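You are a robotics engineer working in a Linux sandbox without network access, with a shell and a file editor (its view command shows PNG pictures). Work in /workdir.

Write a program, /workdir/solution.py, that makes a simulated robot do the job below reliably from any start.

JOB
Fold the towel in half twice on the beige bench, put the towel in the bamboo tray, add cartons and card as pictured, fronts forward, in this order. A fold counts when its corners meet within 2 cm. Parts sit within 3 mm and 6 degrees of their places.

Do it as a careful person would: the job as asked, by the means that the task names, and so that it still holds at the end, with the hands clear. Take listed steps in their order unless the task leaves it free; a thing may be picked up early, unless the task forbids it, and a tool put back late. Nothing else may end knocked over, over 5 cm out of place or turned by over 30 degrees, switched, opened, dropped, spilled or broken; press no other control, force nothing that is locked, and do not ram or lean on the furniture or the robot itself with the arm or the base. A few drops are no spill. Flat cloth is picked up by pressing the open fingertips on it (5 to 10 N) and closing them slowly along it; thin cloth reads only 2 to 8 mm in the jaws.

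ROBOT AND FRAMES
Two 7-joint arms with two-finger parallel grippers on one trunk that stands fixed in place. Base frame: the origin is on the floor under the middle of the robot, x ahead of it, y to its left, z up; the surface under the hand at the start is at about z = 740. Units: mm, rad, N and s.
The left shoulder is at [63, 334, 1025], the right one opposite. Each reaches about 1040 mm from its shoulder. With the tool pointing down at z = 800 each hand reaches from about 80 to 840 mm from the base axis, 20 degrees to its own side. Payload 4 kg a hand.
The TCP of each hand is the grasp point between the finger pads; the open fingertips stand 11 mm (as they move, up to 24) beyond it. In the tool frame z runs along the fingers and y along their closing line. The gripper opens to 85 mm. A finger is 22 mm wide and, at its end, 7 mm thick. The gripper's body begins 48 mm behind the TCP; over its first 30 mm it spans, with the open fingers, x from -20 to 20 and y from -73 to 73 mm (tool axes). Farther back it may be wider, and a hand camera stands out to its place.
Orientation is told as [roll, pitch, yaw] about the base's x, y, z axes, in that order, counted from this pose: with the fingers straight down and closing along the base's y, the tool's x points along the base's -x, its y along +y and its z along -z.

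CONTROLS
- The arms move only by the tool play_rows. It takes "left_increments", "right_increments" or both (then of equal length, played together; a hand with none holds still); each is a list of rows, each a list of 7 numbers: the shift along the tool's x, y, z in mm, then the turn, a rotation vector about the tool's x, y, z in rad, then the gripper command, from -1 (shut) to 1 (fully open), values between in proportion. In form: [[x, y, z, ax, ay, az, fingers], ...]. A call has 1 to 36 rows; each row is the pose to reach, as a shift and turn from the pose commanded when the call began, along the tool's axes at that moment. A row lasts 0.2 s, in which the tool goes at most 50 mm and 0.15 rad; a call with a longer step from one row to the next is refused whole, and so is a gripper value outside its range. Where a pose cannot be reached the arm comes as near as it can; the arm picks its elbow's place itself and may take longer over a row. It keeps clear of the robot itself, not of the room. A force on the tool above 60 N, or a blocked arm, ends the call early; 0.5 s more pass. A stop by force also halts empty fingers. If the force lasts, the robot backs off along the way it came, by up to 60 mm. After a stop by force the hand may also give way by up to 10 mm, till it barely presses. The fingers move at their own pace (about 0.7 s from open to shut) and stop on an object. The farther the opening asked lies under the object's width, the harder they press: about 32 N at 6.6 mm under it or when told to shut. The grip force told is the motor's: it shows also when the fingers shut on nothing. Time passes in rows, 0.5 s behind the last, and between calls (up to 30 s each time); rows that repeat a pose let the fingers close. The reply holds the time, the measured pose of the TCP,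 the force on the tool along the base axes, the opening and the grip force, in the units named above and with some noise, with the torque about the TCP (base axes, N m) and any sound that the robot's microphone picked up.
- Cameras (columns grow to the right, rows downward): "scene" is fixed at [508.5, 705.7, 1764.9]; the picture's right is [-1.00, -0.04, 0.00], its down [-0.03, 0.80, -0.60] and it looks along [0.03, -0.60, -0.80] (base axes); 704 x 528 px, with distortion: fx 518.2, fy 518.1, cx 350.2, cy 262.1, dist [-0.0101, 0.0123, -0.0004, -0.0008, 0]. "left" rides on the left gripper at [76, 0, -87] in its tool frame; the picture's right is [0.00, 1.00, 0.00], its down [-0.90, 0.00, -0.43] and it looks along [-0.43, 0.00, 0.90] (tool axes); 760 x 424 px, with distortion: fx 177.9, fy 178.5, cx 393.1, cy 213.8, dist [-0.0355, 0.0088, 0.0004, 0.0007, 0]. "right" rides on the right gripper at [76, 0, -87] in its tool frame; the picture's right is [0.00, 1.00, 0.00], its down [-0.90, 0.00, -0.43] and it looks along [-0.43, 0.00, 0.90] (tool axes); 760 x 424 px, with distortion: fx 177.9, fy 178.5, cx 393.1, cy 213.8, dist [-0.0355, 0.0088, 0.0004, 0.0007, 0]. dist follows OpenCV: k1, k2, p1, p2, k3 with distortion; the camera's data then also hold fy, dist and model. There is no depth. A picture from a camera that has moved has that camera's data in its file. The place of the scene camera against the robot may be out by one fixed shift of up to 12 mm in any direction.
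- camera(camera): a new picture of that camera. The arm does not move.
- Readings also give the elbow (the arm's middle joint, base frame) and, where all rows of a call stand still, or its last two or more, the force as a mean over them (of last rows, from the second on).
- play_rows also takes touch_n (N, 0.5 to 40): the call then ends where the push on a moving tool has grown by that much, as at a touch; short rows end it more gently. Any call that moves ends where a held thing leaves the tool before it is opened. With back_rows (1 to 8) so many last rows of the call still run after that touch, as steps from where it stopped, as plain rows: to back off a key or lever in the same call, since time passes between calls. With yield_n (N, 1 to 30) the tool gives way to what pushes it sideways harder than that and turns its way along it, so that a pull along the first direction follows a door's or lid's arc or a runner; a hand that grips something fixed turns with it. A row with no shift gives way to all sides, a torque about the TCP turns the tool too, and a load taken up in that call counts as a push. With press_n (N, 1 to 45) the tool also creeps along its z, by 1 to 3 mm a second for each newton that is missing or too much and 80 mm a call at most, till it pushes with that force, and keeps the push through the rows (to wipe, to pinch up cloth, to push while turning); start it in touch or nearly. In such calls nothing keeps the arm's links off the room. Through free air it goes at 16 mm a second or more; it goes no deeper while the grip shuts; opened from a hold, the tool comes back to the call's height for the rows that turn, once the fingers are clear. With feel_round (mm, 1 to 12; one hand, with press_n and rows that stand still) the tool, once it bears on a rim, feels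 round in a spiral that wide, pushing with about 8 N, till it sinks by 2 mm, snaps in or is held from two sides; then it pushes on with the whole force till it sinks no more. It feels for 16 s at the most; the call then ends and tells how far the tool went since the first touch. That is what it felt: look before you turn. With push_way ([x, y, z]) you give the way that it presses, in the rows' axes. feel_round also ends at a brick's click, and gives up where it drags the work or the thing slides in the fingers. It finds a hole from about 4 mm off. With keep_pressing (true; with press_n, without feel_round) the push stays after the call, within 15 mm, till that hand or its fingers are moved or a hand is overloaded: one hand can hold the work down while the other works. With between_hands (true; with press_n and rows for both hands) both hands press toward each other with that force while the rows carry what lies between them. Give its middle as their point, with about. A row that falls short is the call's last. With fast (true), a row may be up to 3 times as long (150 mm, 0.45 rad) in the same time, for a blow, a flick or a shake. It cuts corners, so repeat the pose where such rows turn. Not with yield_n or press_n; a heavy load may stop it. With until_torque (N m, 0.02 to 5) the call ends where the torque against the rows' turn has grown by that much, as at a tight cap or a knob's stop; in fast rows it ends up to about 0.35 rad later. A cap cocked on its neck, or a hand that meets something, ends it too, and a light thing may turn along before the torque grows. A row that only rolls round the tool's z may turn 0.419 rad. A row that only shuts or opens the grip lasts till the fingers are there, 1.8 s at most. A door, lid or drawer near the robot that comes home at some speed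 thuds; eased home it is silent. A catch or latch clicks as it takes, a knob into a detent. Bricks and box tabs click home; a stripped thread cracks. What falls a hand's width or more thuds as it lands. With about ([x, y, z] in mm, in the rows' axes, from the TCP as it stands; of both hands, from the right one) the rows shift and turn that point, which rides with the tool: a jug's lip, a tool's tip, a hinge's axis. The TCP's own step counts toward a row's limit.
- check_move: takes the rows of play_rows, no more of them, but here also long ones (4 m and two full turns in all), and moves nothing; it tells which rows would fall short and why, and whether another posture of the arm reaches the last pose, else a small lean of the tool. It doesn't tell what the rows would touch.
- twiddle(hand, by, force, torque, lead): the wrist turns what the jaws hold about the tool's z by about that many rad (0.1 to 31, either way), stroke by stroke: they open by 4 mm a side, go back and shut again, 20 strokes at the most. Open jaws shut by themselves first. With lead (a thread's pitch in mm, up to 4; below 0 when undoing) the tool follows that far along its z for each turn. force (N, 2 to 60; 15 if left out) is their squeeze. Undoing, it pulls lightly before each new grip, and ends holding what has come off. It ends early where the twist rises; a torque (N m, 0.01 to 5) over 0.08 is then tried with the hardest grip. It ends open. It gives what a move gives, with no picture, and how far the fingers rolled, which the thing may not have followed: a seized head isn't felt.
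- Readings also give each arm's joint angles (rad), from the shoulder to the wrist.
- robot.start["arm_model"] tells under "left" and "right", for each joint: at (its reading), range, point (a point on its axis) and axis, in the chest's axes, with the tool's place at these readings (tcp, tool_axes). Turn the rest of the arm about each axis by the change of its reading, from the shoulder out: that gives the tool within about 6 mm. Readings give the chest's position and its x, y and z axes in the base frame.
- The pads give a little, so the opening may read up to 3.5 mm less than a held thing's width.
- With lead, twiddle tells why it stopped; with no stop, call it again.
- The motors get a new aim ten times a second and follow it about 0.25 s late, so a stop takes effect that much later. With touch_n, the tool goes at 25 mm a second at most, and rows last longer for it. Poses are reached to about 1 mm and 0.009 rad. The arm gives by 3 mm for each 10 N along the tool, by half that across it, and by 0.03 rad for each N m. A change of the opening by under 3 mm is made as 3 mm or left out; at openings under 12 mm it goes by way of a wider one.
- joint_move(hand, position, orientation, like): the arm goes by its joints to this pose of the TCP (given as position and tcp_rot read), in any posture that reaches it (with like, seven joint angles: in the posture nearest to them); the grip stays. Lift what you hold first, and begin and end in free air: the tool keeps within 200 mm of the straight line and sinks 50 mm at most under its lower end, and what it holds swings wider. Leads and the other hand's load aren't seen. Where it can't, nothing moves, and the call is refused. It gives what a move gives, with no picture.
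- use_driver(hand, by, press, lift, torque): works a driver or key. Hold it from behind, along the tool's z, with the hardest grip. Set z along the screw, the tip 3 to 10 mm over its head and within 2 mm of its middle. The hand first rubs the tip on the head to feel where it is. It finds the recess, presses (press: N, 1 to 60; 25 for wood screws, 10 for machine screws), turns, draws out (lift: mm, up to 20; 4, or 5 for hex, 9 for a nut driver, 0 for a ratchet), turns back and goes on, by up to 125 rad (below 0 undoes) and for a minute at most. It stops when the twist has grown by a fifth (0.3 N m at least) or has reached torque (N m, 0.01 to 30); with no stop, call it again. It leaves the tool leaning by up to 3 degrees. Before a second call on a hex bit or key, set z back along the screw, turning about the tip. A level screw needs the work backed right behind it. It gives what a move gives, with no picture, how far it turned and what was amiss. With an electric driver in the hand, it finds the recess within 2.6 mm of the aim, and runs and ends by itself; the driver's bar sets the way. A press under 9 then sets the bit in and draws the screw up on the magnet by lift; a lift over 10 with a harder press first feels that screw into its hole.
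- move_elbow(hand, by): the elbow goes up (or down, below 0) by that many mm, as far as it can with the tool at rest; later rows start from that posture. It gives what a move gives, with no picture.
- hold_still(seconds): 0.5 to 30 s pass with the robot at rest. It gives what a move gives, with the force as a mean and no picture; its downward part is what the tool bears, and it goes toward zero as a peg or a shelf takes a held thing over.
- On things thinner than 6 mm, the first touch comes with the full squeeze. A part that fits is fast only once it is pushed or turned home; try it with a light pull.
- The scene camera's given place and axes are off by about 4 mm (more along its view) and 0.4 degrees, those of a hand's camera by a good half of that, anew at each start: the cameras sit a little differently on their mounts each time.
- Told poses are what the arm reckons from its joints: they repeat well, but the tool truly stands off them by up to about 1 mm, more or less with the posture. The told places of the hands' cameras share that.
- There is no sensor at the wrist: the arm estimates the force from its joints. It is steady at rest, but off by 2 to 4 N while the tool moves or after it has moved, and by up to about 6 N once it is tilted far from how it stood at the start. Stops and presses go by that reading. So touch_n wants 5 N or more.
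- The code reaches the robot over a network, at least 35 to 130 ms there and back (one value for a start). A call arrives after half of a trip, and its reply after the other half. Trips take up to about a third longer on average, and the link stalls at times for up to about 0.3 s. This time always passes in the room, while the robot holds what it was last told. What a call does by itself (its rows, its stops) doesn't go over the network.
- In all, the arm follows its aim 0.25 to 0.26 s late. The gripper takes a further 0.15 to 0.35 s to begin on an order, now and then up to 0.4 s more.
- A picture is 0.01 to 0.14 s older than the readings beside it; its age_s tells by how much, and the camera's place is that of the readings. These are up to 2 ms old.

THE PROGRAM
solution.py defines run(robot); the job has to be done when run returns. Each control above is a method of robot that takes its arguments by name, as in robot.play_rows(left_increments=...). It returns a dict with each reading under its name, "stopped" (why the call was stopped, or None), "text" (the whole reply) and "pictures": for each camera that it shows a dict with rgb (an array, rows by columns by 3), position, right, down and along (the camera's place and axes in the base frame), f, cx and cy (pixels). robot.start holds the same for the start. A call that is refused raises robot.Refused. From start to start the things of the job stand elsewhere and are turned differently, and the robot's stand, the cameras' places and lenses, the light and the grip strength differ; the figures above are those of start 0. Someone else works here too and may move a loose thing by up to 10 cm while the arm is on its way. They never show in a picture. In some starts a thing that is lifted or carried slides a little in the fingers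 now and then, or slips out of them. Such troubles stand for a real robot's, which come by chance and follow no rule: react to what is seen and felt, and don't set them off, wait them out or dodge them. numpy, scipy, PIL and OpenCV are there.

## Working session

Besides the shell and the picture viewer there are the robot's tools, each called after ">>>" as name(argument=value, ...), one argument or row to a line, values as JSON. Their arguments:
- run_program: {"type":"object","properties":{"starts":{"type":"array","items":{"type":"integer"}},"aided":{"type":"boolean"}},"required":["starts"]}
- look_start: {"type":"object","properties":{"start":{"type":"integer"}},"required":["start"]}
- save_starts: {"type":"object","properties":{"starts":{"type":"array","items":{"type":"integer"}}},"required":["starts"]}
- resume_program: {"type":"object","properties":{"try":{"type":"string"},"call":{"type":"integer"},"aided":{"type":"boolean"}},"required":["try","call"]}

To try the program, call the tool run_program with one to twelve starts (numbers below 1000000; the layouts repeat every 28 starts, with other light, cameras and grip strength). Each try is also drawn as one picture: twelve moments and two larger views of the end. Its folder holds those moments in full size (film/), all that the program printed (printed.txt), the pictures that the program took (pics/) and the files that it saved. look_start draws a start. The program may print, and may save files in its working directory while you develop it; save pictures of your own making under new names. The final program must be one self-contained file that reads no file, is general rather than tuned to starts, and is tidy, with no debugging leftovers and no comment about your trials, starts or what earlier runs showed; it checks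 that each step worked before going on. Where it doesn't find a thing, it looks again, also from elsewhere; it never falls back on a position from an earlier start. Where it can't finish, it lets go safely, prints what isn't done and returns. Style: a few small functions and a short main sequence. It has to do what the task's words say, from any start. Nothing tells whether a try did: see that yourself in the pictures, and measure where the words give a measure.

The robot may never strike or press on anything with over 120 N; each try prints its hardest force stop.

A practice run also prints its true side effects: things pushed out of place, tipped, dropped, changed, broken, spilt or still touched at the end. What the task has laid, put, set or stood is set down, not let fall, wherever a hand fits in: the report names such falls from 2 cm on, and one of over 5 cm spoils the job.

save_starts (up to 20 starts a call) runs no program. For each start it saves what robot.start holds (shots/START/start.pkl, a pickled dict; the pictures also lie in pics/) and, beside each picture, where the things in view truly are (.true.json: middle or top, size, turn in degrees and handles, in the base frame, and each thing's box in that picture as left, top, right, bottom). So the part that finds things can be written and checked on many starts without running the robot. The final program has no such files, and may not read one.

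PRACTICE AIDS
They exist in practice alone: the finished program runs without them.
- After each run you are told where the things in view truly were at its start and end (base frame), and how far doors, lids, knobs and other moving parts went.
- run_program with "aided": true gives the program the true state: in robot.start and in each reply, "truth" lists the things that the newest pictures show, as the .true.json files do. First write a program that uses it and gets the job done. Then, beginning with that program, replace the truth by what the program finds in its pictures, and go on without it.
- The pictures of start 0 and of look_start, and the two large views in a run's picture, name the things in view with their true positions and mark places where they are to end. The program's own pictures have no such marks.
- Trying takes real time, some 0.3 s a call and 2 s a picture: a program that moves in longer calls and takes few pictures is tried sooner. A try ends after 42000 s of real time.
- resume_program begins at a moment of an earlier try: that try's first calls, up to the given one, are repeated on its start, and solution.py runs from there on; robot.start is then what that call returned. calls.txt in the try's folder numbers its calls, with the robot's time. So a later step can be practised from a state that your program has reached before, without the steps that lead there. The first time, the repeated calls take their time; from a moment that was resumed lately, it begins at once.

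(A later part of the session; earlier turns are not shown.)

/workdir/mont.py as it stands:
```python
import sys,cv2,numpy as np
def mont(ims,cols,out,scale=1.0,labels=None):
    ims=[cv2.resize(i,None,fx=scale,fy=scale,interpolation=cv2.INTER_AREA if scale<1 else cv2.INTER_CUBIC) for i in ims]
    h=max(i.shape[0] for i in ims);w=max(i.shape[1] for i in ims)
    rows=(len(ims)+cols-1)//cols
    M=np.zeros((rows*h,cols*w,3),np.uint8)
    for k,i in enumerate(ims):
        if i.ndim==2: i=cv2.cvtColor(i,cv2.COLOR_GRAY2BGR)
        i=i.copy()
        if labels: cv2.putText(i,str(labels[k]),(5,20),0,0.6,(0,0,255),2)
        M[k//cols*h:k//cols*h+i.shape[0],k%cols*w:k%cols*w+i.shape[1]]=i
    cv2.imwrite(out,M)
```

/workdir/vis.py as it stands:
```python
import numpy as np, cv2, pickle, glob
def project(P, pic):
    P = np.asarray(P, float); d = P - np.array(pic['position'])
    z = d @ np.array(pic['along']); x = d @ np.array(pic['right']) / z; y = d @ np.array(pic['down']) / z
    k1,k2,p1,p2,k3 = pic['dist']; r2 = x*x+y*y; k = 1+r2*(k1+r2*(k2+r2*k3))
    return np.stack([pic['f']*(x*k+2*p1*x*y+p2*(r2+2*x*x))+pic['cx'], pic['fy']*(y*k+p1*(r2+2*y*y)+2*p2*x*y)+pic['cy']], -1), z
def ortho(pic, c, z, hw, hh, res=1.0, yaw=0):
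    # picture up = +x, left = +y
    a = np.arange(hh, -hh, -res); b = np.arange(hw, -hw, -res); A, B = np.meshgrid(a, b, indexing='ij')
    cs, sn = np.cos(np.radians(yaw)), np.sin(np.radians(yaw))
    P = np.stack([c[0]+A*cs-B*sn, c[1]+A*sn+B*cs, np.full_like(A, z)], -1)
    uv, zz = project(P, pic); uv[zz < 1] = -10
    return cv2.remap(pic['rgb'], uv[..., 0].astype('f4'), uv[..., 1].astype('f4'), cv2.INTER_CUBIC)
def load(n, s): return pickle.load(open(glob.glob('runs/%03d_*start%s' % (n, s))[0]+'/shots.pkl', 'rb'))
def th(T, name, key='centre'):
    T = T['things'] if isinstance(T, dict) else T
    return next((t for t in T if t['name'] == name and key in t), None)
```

>>> run_program(
  starts=[0,1,2,4,5,6,9,11,14,16,21,22],
  aided=true,
)

```text
start 0: the program ran to its end; ended at 82 s after 66 calls; force stops 0; side effects: none; picture: runs/015_start0/film.png
truly, at the start (base frame, mm): towel middle [617.0, 112.0, 743.0], its own corners [[423.0, 222.0, 745.0], [506.0, -81.0, 743.0], [812.0, 5.0, 743.0], [728.0, 306.0, 743.0]], 100% lying open; beige bench top [815.0, -30.0, 740.0], turned -90.0 degrees; bamboo tray top [573.0, -252.0, 745.0], turned -90.0 degrees; price card middle [474.0, -442.0, 776.0], turned 169.0 degrees; small cream carton middle [756.0, -421.0, 785.0], turned 124.0 degrees; large wash carton middle [592.0, -397.0, 807.0], turned -86.0 degrees; price card rest middle [474.0, -442.0, 751.0], turned 169.0 degrees; bamboo tray middle [594.0, -252.0, 755.0], turned -90.0 degrees
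truly, at the end (base frame, mm): towel middle [617.0, 112.0, 743.0], its own corners [[423.0, 222.0, 745.0], [506.0, -81.0, 743.0], [812.0, 5.0, 743.0], [728.0, 306.0, 743.0]], 100% lying open; beige bench top [815.0, -30.0, 740.0], turned -90.0 degrees; bamboo tray top [526.0, -211.0, 745.0], turned -81.0 degrees; price card middle [459.0, -210.0, 746.0], turned -77.0 degrees; small cream carton middle [774.0, -202.0, 760.0], turned -85.0 degrees; large wash carton middle [669.0, -238.0, 813.0], turned -81.0 degrees; bamboo tray middle [546.0, -207.0, 755.0], turned -81.0 degrees; price card rest middle [474.0, -442.0, 751.0], turned 169.0 degrees

start 1: the program ran to its end; ended at 87 s after 67 calls; force stops 0; side effects: none; picture: runs/015_start1/film.png
truly, at the start (base frame, mm): towel middle [524.0, 121.0, 743.0], its own corners [[333.0, 235.0, 745.0], [408.0, -69.0, 743.0], [716.0, 8.0, 743.0], [640.0, 312.0, 743.0]], 100% lying open; beige bench top [715.0, -30.0, 740.0], turned -90.0 degrees; bamboo tray top [473.0, -252.0, 745.0], turned -90.0 degrees; price card middle [403.0, -424.0, 776.0], turned 172.0 degrees; small cream carton middle [722.0, -379.0, 785.0], turned 31.0 degrees; large wash carton middle [497.0, -431.0, 807.0], turned 138.0 degrees; price card rest middle [403.0, -424.0, 751.0], turned 172.0 degrees; header card middle [715.0, -689.0, 841.0], turned 0.0 degrees; bamboo tray middle [494.0, -252.0, 755.0], turned -90.0 degrees; lane divider middle [715.0, -730.0, 798.0], turned 0.0 degrees; card rest middle [715.0, -710.0, 755.0], turned 0.0 degrees; new bud box middle [630.0, -835.0, 778.0], turned -86.0 degrees
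truly, at the end (base frame, mm): towel middle [524.0, 121.0, 743.0], its own corners [[333.0, 235.0, 745.0], [408.0, -69.0, 743.0], [716.0, 8.0, 743.0], [640.0, 312.0, 743.0]], 100% lying open; beige bench top [715.0, -30.0, 740.0], turned -90.0 degrees; bamboo tray top [465.0, -251.0, 745.0], turned -91.0 degrees; price card middle [347.0, -251.0, 777.0], turned -91.0 degrees; small cream carton middle [519.0, -210.0, 777.0], turned -91.0 degrees; large wash carton middle [602.0, -304.0, 813.0], turned -91.0 degrees; bamboo tray middle [486.0, -252.0, 755.0], turned -91.0 degrees; price card rest middle [403.0, -424.0, 751.0], turned 172.0 degrees

start 2: the program ran to its end; ended at 73 s after 66 calls; force stops 0; side effects: none; picture: runs/015_start2/film.png
truly, at the start (base frame, mm): towel middle [651.0, 139.0, 743.0], its own corners [[453.0, 239.0, 745.0], [549.0, -59.0, 743.0], [851.0, 40.0, 743.0], [753.0, 337.0, 743.0]], 100% lying open; beige bench top [815.0, -30.0, 740.0], turned -90.0 degrees; bamboo tray top [573.0, -252.0, 745.0], turned -90.0 degrees; price card middle [493.0, -417.0, 776.0], turned -179.0 degrees; small cream carton middle [596.0, -431.0, 785.0], turned 150.0 degrees; large wash carton middle [499.0, -487.0, 807.0], turned -133.0 degrees; price card rest middle [493.0, -418.0, 751.0], turned -179.0 degrees; header card middle [815.0, -689.0, 841.0], turned 0.0 degrees; bamboo tray middle [594.0, -252.0, 755.0], turned -90.0 degrees; card rest middle [815.0, -710.0, 755.0], turned 0.0 degrees; new bud box middle [730.0, -835.0, 778.0], turned -86.0 degrees
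truly, at the end (base frame, mm): towel middle [651.0, 139.0, 743.0], its own corners [[453.0, 239.0, 745.0], [549.0, -59.0, 743.0], [851.0, 40.0, 743.0], [753.0, 337.0, 743.0]], 100% lying open; beige bench top [815.0, -30.0, 740.0], turned -90.0 degrees; bamboo tray top [581.0, -253.0, 745.0], turned -89.0 degrees; price card middle [463.0, -255.0, 777.0], turned -89.0 degrees; small cream carton middle [710.0, -223.0, 815.0], turned -87.0 degrees; large wash carton middle [718.0, -299.0, 813.0], turned -89.0 degrees; bamboo tray middle [601.0, -252.0, 755.0], turned -89.0 degrees; price card rest middle [493.0, -417.0, 751.0], turned -179.0 degrees; header card middle [815.0, -689.0, 841.0], turned 0.0 degrees

start 4: the program ran to its end; ended at 69 s after 67 calls; force stops 0; side effects: none; picture: runs/015_start4/film.png
truly, at the start (base frame, mm): towel middle [578.0, 143.0, 743.0], its own corners [[384.0, 252.0, 745.0], [468.0, -51.0, 743.0], [772.0, 36.0, 747.0], [688.0, 337.0, 743.0]], 100% lying open; beige bench top [715.0, 20.0, 740.0], turned -90.0 degrees; bamboo tray top [473.0, -202.0, 745.0], turned -90.0 degrees; price card middle [404.0, -374.0, 776.0], turned -147.0 degrees; small cream carton middle [732.0, -422.0, 785.0], turned -94.0 degrees; large wash carton middle [579.0, -371.0, 807.0], turned -95.0 degrees; new bud box middle [630.0, -785.0, 778.0], turned -86.0 degrees; bamboo tray middle [494.0, -202.0, 755.0], turned -90.0 degrees; header card middle [715.0, -639.0, 841.0], turned 0.0 degrees; price card rest middle [404.0, -374.0, 751.0], turned -147.0 degrees
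truly, at the end (base frame, mm): towel middle [578.0, 143.0, 743.0], its own corners [[384.0, 252.0, 745.0], [468.0, -51.0, 743.0], [772.0, 36.0, 747.0], [688.0, 337.0, 743.0]], 100% lying open; beige bench top [715.0, 20.0, 740.0], turned -90.0 degrees; bamboo tray top [455.0, -197.0, 745.0], turned -90.0 degrees; price card middle [403.0, -373.0, 776.0], turned -147.0 degrees; small cream carton middle [611.0, -161.0, 815.0], turned -90.0 degrees; large wash carton middle [591.0, -247.0, 813.0], turned -90.0 degrees; bamboo tray middle [475.0, -197.0, 755.0], turned -90.0 degrees; price card rest middle [403.0, -373.0, 751.0], turned -147.0 degrees

start 5: the program crashed; ended at 39 s after 21 calls; force stops 0; side effects: towel wash is still touched; picture: runs/015_start5/film.png
truly, at the start (base frame, mm): towel middle [650.0, 209.0, 743.0], its own corners [[480.0, 353.0, 745.0], [505.0, 40.0, 743.0], [822.0, 67.0, 743.0], [795.0, 379.0, 743.0]], 100% lying open; beige bench top [865.0, 20.0, 740.0], turned -90.0 degrees; bamboo tray top [623.0, -202.0, 745.0], turned -90.0 degrees; price card middle [555.0, -375.0, 776.0], turned 157.0 degrees; small cream carton middle [759.0, -373.0, 785.0], turned 21.0 degrees; large wash carton middle [654.0, -386.0, 807.0], turned -5.0 degrees
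truly, at the end (base frame, mm): towel middle [650.0, 209.0, 743.0], its own corners [[480.0, 353.0, 745.0], [505.0, 40.0, 743.0], [822.0, 67.0, 743.0], [795.0, 379.0, 743.0]], 100% lying open; beige bench top [865.0, 20.0, 740.0], turned -90.0 degrees; bamboo tray top [623.0, -202.0, 745.0], turned -90.0 degrees; price card middle [555.0, -375.0, 776.0], turned 157.0 degrees; small cream carton middle [759.0, -373.0, 785.0], turned 21.0 degrees; large wash carton middle [750.0, -261.0, 912.0], turned -111.0 degrees; bamboo tray middle [644.0, -202.0, 755.0], turned -90.0 degrees; price card rest middle [555.0, -375.0, 751.0], turned 157.0 degrees; leaflet middle [1079.0, -138.0, 873.0], turned -94.0 degrees; header card middle [865.0, -639.0, 841.0], turned 0.0 degrees
Traceback (most recent call last):
  File "solution.py", line 156, in run
    try: main(robot)
         ~~~~^^^^^^^
  File "solution.py", line 179, in main
    a.move(h, pose_of(at(goal, zc+zt), -90, g), pose_of(at(goal, 778+zt), -90, g), step=25); a.picture(h, name+' over'); log('OVER', name, a.pose(h), TRUTH[name])
    ~~~~~~^^^^^^^^^^^^^^^^^^^^^^^^^^^^^^^^^^^^^^^^^^^^^^^^^^^^^^^^^^^^^^^^^^^^^^^^^^^^^^^^^
  File "solution.py", line 107, in move
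    return self.play({hand: poses}, **options)
           ~~~~~~~~~^^^^^^^^^^^^^^^^^^^^^^^^^^
  File "solution.py", line 136, in _dplay
    r = _play(self, paths, step, **o); L = self.reading; note_truth(L)
  File "solution.py", line 94, in play
    self.reading.update(self.robot.play_rows(**calls, **options))
                        ~~~~~~~~~~~~~~~~~~~~^^^^^^^^^^^^^^^^^^^^
Refused: row 1 steps farther than a row can; nothing moved

start 6: the program ran to its end; ended at 82 s after 67 calls; force stops 0; side effects: towel card on the floor; picture: runs/015_start6/film.png
truly, at the start (base frame, mm): towel middle [623.0, 165.0, 743.0], its own corners [[454.0, 309.0, 745.0], [478.0, -4.0, 743.0], [795.0, 23.0, 743.0], [768.0, 334.0, 743.0]], 100% lying open; beige bench top [765.0, 20.0, 740.0], turned -90.0 degrees; bamboo tray top [523.0, -202.0, 745.0], turned -90.0 degrees; price card middle [552.0, -389.0, 776.0], turned 165.0 degrees; small cream carton middle [698.0, -367.0, 785.0], turned -73.0 degrees; large wash carton middle [422.0, -434.0, 807.0], turned -178.0 degrees; price card rest middle [552.0, -389.0, 751.0], turned 165.0 degrees; bamboo tray middle [544.0, -202.0, 755.0], turned -90.0 degrees; header card middle [765.0, -639.0, 841.0], turned 0.0 degrees
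truly, at the end (base frame, mm): towel middle [623.0, 166.0, 743.0], its own corners [[454.0, 309.0, 745.0], [482.0, -5.0, 743.0], [789.0, 18.0, 743.0], [768.0, 334.0, 743.0]], 99% lying open; beige bench top [765.0, 20.0, 740.0], turned -90.0 degrees; bamboo tray top [501.0, -135.0, 745.0], turned -67.0 degrees; small cream carton middle [696.0, -265.0, 773.0], turned -164.0 degrees; large wash carton middle [645.0, -127.0, 813.0], turned -67.0 degrees; bamboo tray middle [519.0, -127.0, 755.0], turned -67.0 degrees; price card rest middle [552.0, -389.0, 751.0], turned 165.0 degrees; leaflet middle [925.0, -77.0, 873.0], turned -94.0 degrees

start 9: the program ran to its end; ended at 80 s after 67 calls; force stops 0; side effects: none; picture: runs/015_start9/film.png
truly, at the start (base frame, mm): towel middle [494.0, 117.0, 743.0], its own corners [[324.0, 260.0, 745.0], [350.0, -53.0, 743.0], [667.0, -24.0, 743.0], [638.0, 288.0, 743.0]], 100% lying open; beige bench top [665.0, -80.0, 740.0], turned -90.0 degrees; bamboo tray top [423.0, -302.0, 745.0], turned -90.0 degrees; price card middle [330.0, -455.0, 776.0], turned -166.0 degrees; small cream carton middle [513.0, -485.0, 785.0], turned -134.0 degrees; large wash carton middle [638.0, -426.0, 807.0], turned 122.0 degrees; price card rest middle [330.0, -455.0, 751.0], turned -166.0 degrees; bamboo tray middle [444.0, -302.0, 755.0], turned -90.0 degrees; header card middle [665.0, -739.0, 841.0], turned 0.0 degrees; lane divider middle [665.0, -780.0, 798.0], turned 0.0 degrees; card rest middle [665.0, -760.0, 755.0], turned 0.0 degrees
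truly, at the end (base frame, mm): towel middle [494.0, 117.0, 743.0], its own corners [[324.0, 260.0, 745.0], [350.0, -53.0, 743.0], [667.0, -24.0, 743.0], [638.0, 288.0, 743.0]], 100% lying open; beige bench top [665.0, -80.0, 740.0], turned -90.0 degrees; bamboo tray top [438.0, -240.0, 745.0], turned -69.0 degrees; price card middle [378.0, -236.0, 746.0], turned -37.0 degrees; small cream carton middle [577.0, -375.0, 773.0], turned 47.0 degrees; large wash carton middle [585.0, -237.0, 813.0], turned -69.0 degrees; bamboo tray middle [457.0, -232.0, 755.0], turned -69.0 degrees; price card rest middle [330.0, -455.0, 751.0], turned -166.0 degrees; leaflet middle [852.0, -135.0, 873.0], turned -105.0 degrees

start 11: the program ran to its end; ended at 78 s after 66 calls; force stops 0; side effects: none; picture: runs/015_start11/film.png
truly, at the start (base frame, mm): towel middle [515.0, 68.0, 743.0], its own corners [[356.0, 223.0, 745.0], [359.0, -91.0, 743.0], [677.0, -86.0, 743.0], [672.0, 227.0, 743.0]], 100% lying open; beige bench top [715.0, -80.0, 740.0], turned -90.0 degrees; bamboo tray top [473.0, -302.0, 745.0], turned -90.0 degrees; price card middle [369.0, -469.0, 776.0], turned 176.0 degrees; small cream carton middle [708.0, -384.0, 785.0], turned 146.0 degrees; large wash carton middle [446.0, -531.0, 807.0], turned -180.0 degrees; price card rest middle [369.0, -469.0, 751.0], turned 176.0 degrees; bamboo tray middle [494.0, -302.0, 755.0], turned -90.0 degrees
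truly, at the end (base frame, mm): towel middle [515.0, 68.0, 743.0], its own corners [[356.0, 223.0, 745.0], [359.0, -91.0, 743.0], [677.0, -86.0, 743.0], [672.0, 227.0, 743.0]], 100% lying open; beige bench top [715.0, -80.0, 740.0], turned -90.0 degrees; bamboo tray top [472.0, -302.0, 745.0], turned -90.0 degrees; price card middle [355.0, -302.0, 777.0], turned -90.0 degrees; small cream carton middle [607.0, -260.0, 791.0], turned -90.0 degrees; large wash carton middle [609.0, -352.0, 813.0], turned -87.0 degrees; bamboo tray middle [492.0, -302.0, 755.0], turned -90.0 degrees; price card rest middle [369.0, -469.0, 751.0], turned 176.0 degrees; leaflet middle [898.0, -298.0, 873.0], turned -92.0 degrees

start 14: the program ran to its end; ended at 74 s after 66 calls; force stops 0; side effects: towel card on the floor; picture: runs/015_start14/film.png
truly, at the start (base frame, mm): towel middle [747.0, 225.0, 743.0], its own corners [[573.0, 363.0, 745.0], [608.0, 51.0, 743.0], [923.0, 89.0, 743.0], [887.0, 399.0, 743.0]], 100% lying open; beige bench top [865.0, 70.0, 740.0], turned -90.0 degrees; bamboo tray top [623.0, -152.0, 745.0], turned -90.0 degrees; price card middle [521.0, -297.0, 776.0], turned -176.0 degrees; small cream carton middle [690.0, -330.0, 785.0], turned 152.0 degrees; large wash carton middle [504.0, -381.0, 807.0], turned 176.0 degrees; price card rest middle [521.0, -297.0, 751.0], turned -176.0 degrees; bamboo tray middle [644.0, -152.0, 755.0], turned -90.0 degrees
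truly, at the end (base frame, mm): towel middle [747.0, 225.0, 743.0], its own corners [[573.0, 363.0, 745.0], [608.0, 51.0, 743.0], [923.0, 88.0, 743.0], [887.0, 399.0, 743.0]], 100% lying open; beige bench top [865.0, 70.0, 740.0], turned -90.0 degrees; bamboo tray top [630.0, -84.0, 745.0], turned -71.0 degrees; small cream carton middle [772.0, -227.0, 773.0], turned -163.0 degrees; large wash carton middle [777.0, -87.0, 813.0], turned -71.0 degrees; bamboo tray middle [649.0, -78.0, 755.0], turned -71.0 degrees; price card rest middle [521.0, -298.0, 751.0], turned -176.0 degrees

start 16: the program ran to its end; ended at 68 s after 66 calls; force stops 0; side effects: none; picture: runs/015_start16/film.png
truly, at the start (base frame, mm): towel middle [487.0, 307.0, 743.0], its own corners [[293.0, 415.0, 745.0], [377.0, 113.0, 743.0], [683.0, 200.0, 743.0], [597.0, 501.0, 743.0]], 100% lying open; beige bench top [665.0, 120.0, 740.0], turned -90.0 degrees; bamboo tray top [423.0, -102.0, 745.0], turned -90.0 degrees; price card middle [314.0, -299.0, 776.0], turned 179.0 degrees; small cream carton middle [660.0, -177.0, 785.0], turned -142.0 degrees; large wash carton middle [526.0, -267.0, 807.0], turned 1.0 degrees; bamboo tray middle [444.0, -102.0, 755.0], turned -90.0 degrees; price card rest middle [314.0, -299.0, 751.0], turned 179.0 degrees; header card middle [665.0, -539.0, 841.0], turned 0.0 degrees
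truly, at the end (base frame, mm): towel middle [487.0, 307.0, 743.0], its own corners [[293.0, 415.0, 745.0], [377.0, 113.0, 743.0], [683.0, 200.0, 743.0], [597.0, 501.0, 743.0]], 100% lying open; beige bench top [665.0, 120.0, 740.0], turned -90.0 degrees; bamboo tray top [420.0, -101.0, 745.0], turned -90.0 degrees; price card middle [303.0, -102.0, 777.0], turned -90.0 degrees; small cream carton middle [525.0, -57.0, 790.0], turned -96.0 degrees; large wash carton middle [558.0, -149.0, 813.0], turned -90.0 degrees; bamboo tray middle [441.0, -101.0, 755.0], turned -90.0 degrees; price card rest middle [314.0, -299.0, 751.0], turned 179.0 degrees

start 21: the program crashed; ended at 51 s after 32 calls; force stops 0; side effects: none; picture: runs/015_start21/film.png
truly, at the start (base frame, mm): towel middle [448.0, 75.0, 743.0], its own corners [[290.0, 231.0, 745.0], [291.0, -83.0, 743.0], [609.0, -80.0, 743.0], [606.0, 233.0, 743.0]], 100% lying open; beige bench top [665.0, -30.0, 740.0], turned -90.0 degrees; bamboo tray top [423.0, -252.0, 745.0], turned -90.0 degrees; price card middle [313.0, -409.0, 776.0], turned -176.0 degrees; small cream carton middle [763.0, -422.0, 785.0], turned 20.0 degrees; large wash carton middle [449.0, -456.0, 807.0], turned 78.0 degrees; header card middle [665.0, -689.0, 841.0], turned 0.0 degrees; card rest middle [665.0, -710.0, 755.0], turned 0.0 degrees; price card rest middle [313.0, -409.0, 751.0], turned -176.0 degrees; bamboo tray middle [444.0, -252.0, 755.0], turned -90.0 degrees; new bud box middle [580.0, -835.0, 778.0], turned -86.0 degrees; new bud box middle [668.0, -835.0, 778.0], turned 93.0 degrees; new bud box middle [756.0, -835.0, 778.0], turned -96.0 degrees
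truly, at the end (base frame, mm): towel middle [448.0, 75.0, 743.0], its own corners [[290.0, 231.0, 745.0], [291.0, -83.0, 743.0], [609.0, -80.0, 743.0], [606.0, 233.0, 743.0]], 100% lying open; beige bench top [665.0, -30.0, 740.0], turned -90.0 degrees; bamboo tray top [423.0, -252.0, 745.0], turned -90.0 degrees; price card middle [313.0, -409.0, 776.0], turned -176.0 degrees; small cream carton middle [763.0, -422.0, 785.0], turned 20.0 degrees; large wash carton middle [561.0, -301.0, 813.0], turned -90.0 degrees; header card middle [665.0, -689.0, 841.0], turned 0.0 degrees; card rest middle [665.0, -710.0, 755.0], turned 0.0 degrees; leaflet middle [884.0, -140.0, 873.0], turned -99.0 degrees; bamboo tray middle [444.0, -252.0, 755.0], turned -90.0 degrees; new bud box middle [756.0, -835.0, 778.0], turned -96.0 degrees; new bud box middle [668.0, -835.0, 778.0], turned 93.0 degrees
Traceback (most recent call last):
  File "solution.py", line 156, in run
    try: main(robot)
         ~~~~^^^^^^^
  File "solution.py", line 172, in main
    a.move(h, pose_of(at(c, 960), yaw, 85), pose_of(at(c, top+35), yaw, 85)); a.picture(h, name+' hover')
    ~~~~~~^^^^^^^^^^^^^^^^^^^^^^^^^^^^^^^^^^^^^^^^^^^^^^^^^^^^^^^^^^^^^^^^^^
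  File "solution.py", line 107, in move
    return self.play({hand: poses}, **options)
           ~~~~~~~~~^^^^^^^^^^^^^^^^^^^^^^^^^^
  File "solution.py", line 136, in _dplay
    r = _play(self, paths, step, **o); L = self.reading; note_truth(L)
  File "solution.py", line 94, in play
    self.reading.update(self.robot.play_rows(**calls, **options))
                        ~~~~~~~~~~~~~~~~~~~~^^^^^^^^^^^^^^^^^^^^
Refused: row 1 steps farther than a row can; nothing moved

start 22: the program ran to its end; ended at 80 s after 66 calls; force stops 0; side effects: none; picture: runs/015_start22/film.png
truly, at the start (base frame, mm): towel middle [567.0, 288.0, 743.0], its own corners [[367.0, 386.0, 745.0], [468.0, 89.0, 743.0], [768.0, 192.0, 743.0], [666.0, 488.0, 743.0]], 100% lying open; beige bench top [715.0, 120.0, 740.0], turned -90.0 degrees; bamboo tray top [473.0, -102.0, 745.0], turned -90.0 degrees; price card middle [448.0, -254.0, 776.0], turned 164.0 degrees; small cream carton middle [695.0, -156.0, 785.0], turned 4.0 degrees; large wash carton middle [575.0, -275.0, 807.0], turned 112.0 degrees; price card rest middle [448.0, -255.0, 751.0], turned 164.0 degrees; bamboo tray middle [494.0, -102.0, 755.0], turned -90.0 degrees; header card middle [715.0, -539.0, 841.0], turned 0.0 degrees
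truly, at the end (base frame, mm): towel middle [567.0, 288.0, 743.0], its own corners [[367.0, 386.0, 745.0], [468.0, 89.0, 743.0], [768.0, 192.0, 743.0], [666.0, 488.0, 743.0]], 100% lying open; beige bench top [715.0, 120.0, 740.0], turned -90.0 degrees; bamboo tray top [473.0, -102.0, 745.0], turned -90.0 degrees; price card middle [354.0, -101.0, 777.0], turned -90.0 degrees; small cream carton middle [695.0, -158.0, 785.0], turned 4.0 degrees; large wash carton middle [612.0, -244.0, 782.0], turned 90.0 degrees; bamboo tray middle [494.0, -102.0, 755.0], turned -90.0 degrees; price card rest middle [448.0, -254.0, 751.0], turned 164.0 degrees
```

```bash
cd /workdir; cut -c1-260 runs/015_start0/log.txt | grep -v '^  pic' | sed "s/'box.*//" | head -60
```

```text
variant 11
  [8] l [430,260,1051,90,0,0] e=[0.0,0.5,0.7,-0.1,-0.1,0.1] F=[-0.2,-0.1,0.4] w=85.2 ff=0.1 q7=1.4 q3=0.3 | r [430,-330,1050,-90,0,0] e=[-0.4,-0.2,0.1,0.0,0.1,-0.2] F=[0.3,-1.1,-0.7] w=85.2 ff=0.1 q7=1.6 q3=0.3 []  
  [11] l [401,519,1050,90,0,0] e=[1.1,-1.4,0.0,0.2,0.1,-0.1] F=[-1.3,0.6,-0.7] w=85.2 ff=0.0 q7=2.2 q3=0.6 []  
  [12] r [594,-313,959,-90,0,0] e=[0.2,-0.6,-0.8,-0.1,0.1,0.3] F=[-0.3,-0.9,-1.0] w=85.2 ff=0.1 q7=1.7 q3=0.3 []  
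  [13] r [594,-312,960,-90,0,0] e=[-0.6,0.2,0.2,0.1,-0.0,-0.3] F=[-0.1,0.5,-1.2] w=85.2 ff=0.0 q7=1.7 q3=0.3 []  
  [14] r [592,-447,960,-90,0,0] e=[0.0,0.2,0.3,-0.1,0.1,0.1] F=[0.6,-0.4,0.0] w=85.2 ff=0.1 q7=1.9 q3=0.3 []  
  [16] r [592,-398,910,-86,-1,0] e=[0.1,-0.6,-0.4,-0.1,-0.5,0.1] F=[0.8,-0.8,-0.2] w=85.2 ff=0.1 q7=1.9 q3=0.3 []  
  [18] r [592,-396,859,-86,0,0] e=[0.0,0.6,0.9,-0.1,-0.0,0.1] F=[1.0,-1.4,-1.4] w=68.4 ff=0.2 q7=1.9 q3=0.3 []  
  [20] r [592,-396,859,-86,0,0] e=[-0.1,0.0,0.0,0.0,0.1,0.0] F=[0.6,-1.2,-1.4] w=43.6 ff=11.2 q7=1.9 q3=0.3 []  
HELD large wash carton 43.6 11.2 {'name': 'large wash carton', 'centre': [592.0, -397.0, 808.0], 'size': [44.0, 44.0, 135.0], 'yaw': -86.0, 'tilt': 0, 'foot_top_z': [740.0, 875.0]}
  [21] r [591,-397,963,-86,0,0] e=[-0.5,-0.2,-0.3,0.0,0.0,0.0] F=[1.3,0.1,-1.8] w=43.6 ff=11.9 q7=1.9 q3=0.3 []  
  [24] r [709,-303,897,-90,0,0] e=[0.5,0.6,0.6,0.4,0.2,-0.2] F=[0.8,-1.2,-1.8] w=43.6 ff=12.0 q7=1.7 q3=0.3 []  
OVER large wash carton [ 709.  -302.9  896.6  -89.6    0.2   -0.2   40. ] {'name': 'large wash carton', 'centre': [708.0, -303.0, 845.0], 'size': [44.0, 44.0, 135.0], 'yaw': -89.0, 'tilt': 0, 'foot_top_z': [777.0, 912.0]}
  [25] r [708,-304,896,-90,0,0] e=[-0.2,-0.9,0.0,-0.2,0.2,-0.1] F=[1.3,-0.1,-3.1] w=43.6 ff=12.0 q7=1.7 q3=0.3 []  
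  [28] r [708,-303,865,-90,0,0] e=[-0.4,0.4,5.6,-0.1,-0.3,-0.1] F=[1.3,-0.8,0.1] w=43.6 ff=11.9 q7=1.7 q3=0.3 ['touch_n'] stopped in row 10 (right hand): the force on the tool changed by as much as was asked; the commanded pose now lies on the row's line, as f
IN large wash carton (-1.5, -1.5) bottom z 746.6 [ 1.3 -0.8  0.1] stopped in row 10 (right hand): the force on the tool changed by as much as was asked; the commanded pose now lies on the row's line, as far along as the tool got {'name': 'large wash carton', '
  [29] r [708,-303,865,-90,0,0] e=[-0.1,0.0,0.0,0.0,0.0,0.0] F=[1.1,-1.1,-0.1] w=64.0 ff=0.1 q7=1.7 q3=0.3 []  
  [30] r [708,-303,960,-90,0,0] e=[0.5,0.1,0.1,-0.0,-0.1,0.2] F=[2.0,-0.6,-2.1] w=64.0 ff=0.1 q7=1.6 q3=0.3 []  
END large wash carton (-1.5, -1.5) [136. -52.  68.] -90.0 0 tray [0. 0. 0.] -90.0
  [31] r [709,-303,960,-90,0,0] e=[0.1,0.0,0.0,0.0,0.0,0.0] F=[2.2,0.1,-1.6] w=64.0 ff=0.1 q7=1.6 q3=0.3 []  
  [34] r [746,-439,960,-90,0,0] e=[-9.6,31.7,-0.5,0.1,0.0,-0.3] F=[0.6,0.2,-0.7] w=85.2 ff=0.1 q7=1.7 q3=0.3 []  NOTE ['right hand out of reach, approached as far as the arm can: row 4 (row 4: joint 4 at its end (1 is at the shoulder); short by 33.0 mm and 0.0
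  [38] r [749,-427,958,-185,0,0] e=[-6.6,-6.1,93.0,51.0,-0.3,-0.4] F=[1.2,0.1,-0.2] w=85.2 ff=0.1 q7=0.1 q3=0.8 []  NOTE ['right hand out of reach, approached as far as the arm can: row 14 (row 14: joint 4 at its end (1 is at the shoulder); short by 3.0 mm and
  [41] r [756,-420,813,-236,0,0] e=[0.3,1.1,0.3,0.3,0.3,-0.1] F=[1.5,-0.1,-0.6] w=64.0 ff=0.1 q7=-0.6 q3=0.9 []  
  [43] r [756,-420,813,-236,0,0] e=[-0.2,-0.3,0.1,0.0,0.0,0.0] F=[1.1,-0.5,-0.7] w=39.2 ff=11.5 q7=-0.6 q3=0.9 []  
HELD small cream carton 39.2 11.5 {'name': 'small cream carton', 'centre': [757.0, -421.0, 785.0], 'size': [66.0, 40.0, 90.0], 'yaw': 124.0, 'tilt': 0, 'foot_top_z': [740.0, 830.0]}
  [44] r [755,-420,893,-236,0,0] e=[-0.9,0.0,0.0,0.0,0.0,0.0] F=[-0.1,-0.9,-1.4] w=39.2 ff=11.6 q7=-0.7 q3=0.9 []  
  [49] r [712,-210,867,-90,0,0] e=[3.7,1.7,15.7,0.1,-0.2,0.4] F=[4.9,-0.4,18.1] w=39.6 ff=12.2 q7=1.6 q3=0.6 []  
OVER small cream carton [ 712.2 -209.8  866.7  -89.9   -0.2    0.4   36. ] {'name': 'small cream carton', 'centre': [712.0, -209.0, 839.0], 'size': [66.0, 40.0, 90.0], 'yaw': -89.0, 'tilt': 2, 'foot_top_z': [792.0, 885.0]}
  [50] r [712,-210,865,-90,0,0] e=[3.6,1.1,14.3,0.2,0.1,0.3] F=[8.2,1.6,37.6] w=39.6 ff=12.4 q7=1.6 q3=0.6 []  
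  [51] r [712,-209,867,-89,0,1] e=[3.6,2.2,53.3,0.5,-0.1,0.6] F=[0.8,-1.1,3.7] w=39.6 ff=12.2 q7=1.6 q3=0.5 ['touch_n'] stopped in row 3 (right hand): the force on the tool changed by as much as was asked; the commanded pose now lies on the row's line, as far 
IN small cream carton (-1.5, -1.5) bottom z 794.3 [ 0.8 -1.1  3.7] stopped in row 3 (right hand): the force on the tool changed by as much as was asked; the commanded pose now lies on the row's line, as far along as the tool got {'name': 'small cream carton', 
  [54] r [713,-208,868,-89,0,1] e=[0.5,0.8,0.5,0.2,-0.0,0.3] F=[3.0,-0.6,-0.4] w=59.6 ff=0.0 q7=1.6 q3=0.5 []  
  [55] r [712,-212,956,-90,0,0] e=[-0.5,-3.4,-3.5,-0.5,0.0,-0.5] F=[0.9,-0.9,-2.2] w=59.6 ff=0.0 q7=1.5 q3=0.5 []  
END small cream carton (-1.5, -1.5) [201.  50.  15.] -85.0 90 tray [-47.  41.   0.] -81.0
  [56] r [712,-212,960,-90,0,0] e=[0.2,0.4,0.0,0.0,0.0,0.0] F=[0.4,-0.2,-1.5] w=59.6 ff=0.1 q7=1.5 q3=0.5 []  
  [59] r [475,-491,960,-90,0,0] e=[0.6,1.1,0.0,0.1,0.2,-0.1] F=[1.2,-0.5,-0.8] w=85.2 ff=0.0 q7=2.2 q3=0.7 []  
  [64] r [474,-443,842,-191,0,0] e=[0.1,-0.7,-0.2,0.1,-0.1,0.1] F=[0.2,0.0,0.2] w=84.8 ff=0.1 q7=0.8 q3=1.0 []  
  [66] r [473,-442,797,-191,0,0] e=[-0.6,-0.4,0.4,-0.4,-0.1,0.0] F=[1.4,-0.9,0.4] w=27.6 ff=0.0 q7=0.8 q3=0.9 []  
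  [67] r [473,-442,798,-191,0,0] e=[0.0,0.0,0.2,0.0,0.0,0.0] F=[1.4,-0.9,0.5] w=2.8 ff=27.3 q7=0.8 q3=0.9 []  
HELD price card 2.8 27.3 {'name': 'price card', 'centre': [474.0, -442.0, 776.0], 'size': [70.0, 3.0, 62.0], 'yaw': 169.0, 'tilt': 0, 'foot_top_z': [745.0, 807.0]}
  [69] r [473,-442,870,-191,0,0] e=[-0.5,0.0,-1.5,0.0,0.0,0.0] F=[0.9,-0.3,-1.5] w=2.8 ff=26.8 q7=0.7 q3=1.0 []  
  [74] r [407,-213,831,-90,0,0] e=[-0.6,-0.4,0.6,0.3,0.1,-0.1] F=[0.8,-0.5,-0.8] w=2.8 ff=26.6 q7=1.7 q3=0.5 []  
OVER price card [ 406.9 -212.9  830.6  -89.7    0.1   -0.1    0. ] {'name': 'price card', 'centre': [407.0, -213.0, 809.0], 'size': [70.0, 3.0, 62.0], 'yaw': -90.0, 'tilt': 0, 'foot_top_z': [778.0, 840.0]}
  [75] r [408,-212,830,-90,0,0] e=[0.3,0.3,0.5,0.3,0.1,-0.1] F=[0.3,-0.6,-0.4] w=2.8 ff=26.2 q7=1.7 q3=0.5 []  
  [77] r [408,-212,817,-90,0,0] e=[0.1,0.2,23.9,-0.2,0.1,-0.0] F=[0.5,-0.8,0.3] w=2.8 ff=26.6 q7=1.7 q3=0.5 ['touch_n'] stopped in row 6 (right hand): the force on the tool changed by as much as was asked; the commanded pose now lies on the row's line, as far 
IN price card (-1.5, -1.5) bottom z 764.9 [ 0.5 -0.8  0.3] stopped in row 6 (right hand): the force on the tool changed by as much as was asked; the commanded pose now lies on the row's line, as far along as the tool got {'name': 'price card', 'centre': [408.0
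  [78] r [408,-212,817,-90,0,0] e=[0.0,0.1,0.0,0.0,0.0,0.0] F=[0.5,-0.7,0.0] w=22.8 ff=0.1 q7=1.7 q3=0.5 []  
  [80] r [408,-212,959,-90,0,0] e=[-0.1,0.5,-1.3,-0.0,-0.3,0.2] F=[0.2,-0.1,-1.0] w=22.8 ff=0.0 q7=1.4 q3=0.7 []  
END price card (-1.5, -1.5) [-67.   1.   1.] -77.0 90 tray [0. 0. 0.] -81.0
  [82] r [547,-271,960,-90,0,0] e=[0.1,0.0,0.1,-0.1,0.0,0.0] F=[-0.6,0.3,-0.8] w=85.2 ff=0.0 q7=1.7 q3=0.6 []  
```

```bash
cd /workdir; cat >> vis.py <<'EOF'
def load(n, s):
    S = pickle.load(open(glob.glob('runs/%03d_*start%s' % (n, s))[0]+'/shots.pkl', 'rb'))
    for x in S:
        if x['pic']['rgb'].ndim < 3: x['pic']['rgb'] = cv2.imdecode(x['pic']['rgb'], 1)
    return S
EOF
cat > ms.py <<'EOF'
import sys
from mont import *
from vis import *
# ms.py runno starts cams tags scale [x0 y0 x1 y1 [cols]]   (tag '#3' = index)
n=int(sys.argv[1]); cam=sys.argv[3]; tags=sys.argv[4].split(','); sc=float(sys.argv[5]); crop=(slice(None),slice(None))
if len(sys.argv)>9: x0,y0,x1,y1=map(int,sys.argv[6:10]); crop=(slice(y0,y1),slice(x0,x1))
ims=[];lab=[]
for s in sys.argv[2].split(','):
    S=load(n,s)
    for t in tags:
        k=[S[int(t[1:])]] if t[0]=='#' else [x for x in S if t in x['tag'] and x['cam'] in cam.split(',')]
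        ims.append(k[-1]['pic']['rgb'][crop][...,::-1] if k else np.zeros((10,10,3),np.uint8)); lab.append(s+' '+t)
mont(ims,int(sys.argv[10]) if len(sys.argv)>10 else len(tags),'v/m.png',sc,lab)
EOF
grep -hE '^(IN|OVER) small' runs/015_*/log.txt | cut -c1-110; ls runs/015_start0/film; grep -h "^HELD" runs/015_*/log.txt | cut -c1-40 | sort | paste -sd' '
```

```text
OVER small cream carton [ 712.2 -209.8  866.7  -89.9   -0.2    0.4   36. ] {'name': 'small cream carton', 'cen
IN small cream carton (-1.5, -1.5) bottom z 794.3 [ 0.8 -1.1  3.7] stopped in row 3 (right hand): the force on
OVER small cream carton [ 610.4 -211.2  850.   -89.9   -0.1    0.1   36. ] {'name': 'small cream carton', 'cen
IN small cream carton (0, -1.5) bottom z 770.2 [-2.2  1.1  1.6] stopped in row 5 (right hand): the force on th
OVER small cream carton [ 608.9 -260.1  851.3  -89.9    0.3    0.1   36. ] {'name': 'small cream carton', 'cen
IN small cream carton (-2, 0) bottom z 746.2 [-0.6 -0.7  1.3] stopped in row 10 (right hand): the force on the
OVER small cream carton [ 749.8 -140.1  891.5 -105.    -0.1   -0.4   36. ] {'name': 'small cream carton', 'cen
IN small cream carton (0, -2.5) bottom z 777.0 [ 1.6 -1.3  0.9] stopped in row 8 (right hand): the force on th
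OVER small cream carton [562.6 -59.8 850.8 -90.2   0.    0.1  38. ] {'name': 'small cream carton', 'centre': [
IN small cream carton (2, 0) bottom z 767.4 [ 0.4 -0.8 -0.4] stopped in row 6 (right hand): the force on the t
OVER small cream carton [ 709.5 -210.   852.3  -89.9   -0.     0.1   36. ] {'name': 'small cream carton', 'cen
IN small cream carton (-1, 0) bottom z 777.0 [-0.1  0.1 -1.3] stopped in row 3 (right hand): the force on the 
OVER small cream carton [610.1 -57.  851.2 -90.    0.1  -0.   38. ] {'name': 'small cream carton', 'centre': [
IN small cream carton (0, 2.5) bottom z 740.1 [0.4 0.1 1.7] None {'name': 'small cream carton', 'centre': [695
OVER small cream carton [ 609.7 -159.9  850.1  -90.2   -0.1    0.    38. ] {'name': 'small cream carton', 'cen
IN small cream carton (0, 0) bottom z 773.2 [ 0.3 -2.1 -0.2] stopped in row 4 (right hand): the force on the t
OVER small cream carton [ 661.3 -160.8  851.   -90.3   -0.2    0.    36. ] {'name': 'small cream carton', 'cen
IN small cream carton (0, 0) bottom z 771.7 [-0.7 -0.5  1. ] stopped in row 4 (right hand): the force on the t
OVER small cream carton [ 561.7 -260.1  850.8  -90.     0.     0.2   38. ] {'name': 'small cream carton', 'cen
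IN small cream carton (1, 0) bottom z 774.0 [-2.4 -0.1 -1.1] stopped in row 4 (right hand): the force on the t
00_0s.png
01_8s.png
02_13s.png
03_20s.png
04_25s.png
05_38s.png
06_44s.png
07_55s.png
08_64s.png
09_69s.png
10_80s.png
11_82s.png
HELD large wash carton 43.2 11.5 {'name' HELD large wash carton 43.2 18.5 {'name' HELD large wash carton 43.5 7.2 {'name': HELD large wash carton 43.5 9.9 {'name': HELD large wash carton 43.6 11.2 {'name' HELD large wash carton 43.6 3.9 {'name': HELD large wash carton 43.6 4.7 {'name': HELD large wash carton 43.6 8.0 {'name': HELD large wash carton 43.6 8.4 {'name': HELD large wash carton 43.7 5.1 {'name': HELD large wash carton 43.9 3.3 {'name': HELD large wash carton 43.9 4.9 {'name': HELD price card 2.7 29.9 {'name': 'price HELD price card 2.8 27.3 {'name': 'price HELD price card 2.8 37.3 {'name': 'price HELD price card 2.8 38.0 {'name': 'price HELD price card 2.9 15.9 {'name': 'price HELD price card 2.9 18.7 {'name': 'price HELD price card 2.9 23.3 {'name': 'price HELD price card 2.9 25.2 {'name': 'price HELD price card 2.9 26.0 {'name': 'price HELD price card 2.9 30.8 {'name': 'price HELD small cream carton 38.8 15.0 {'name HELD small cream carton 39.1 7.5 {'name' HELD small cream carton 39.1 8.4 {'name' HELD small cream carton 39.1 8.7 {'name' HELD small cream carton 39.2 11.5 {'name HELD small cream carton 39.3 9.0 {'name' HELD small cream carton 39.6 3.7 {'name' HELD small cream carton 39.6 3.9 {'name' HELD small cream carton 39.6 4.3 {'name' HELD small cream carton 39.7 4.9 {'name'
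```

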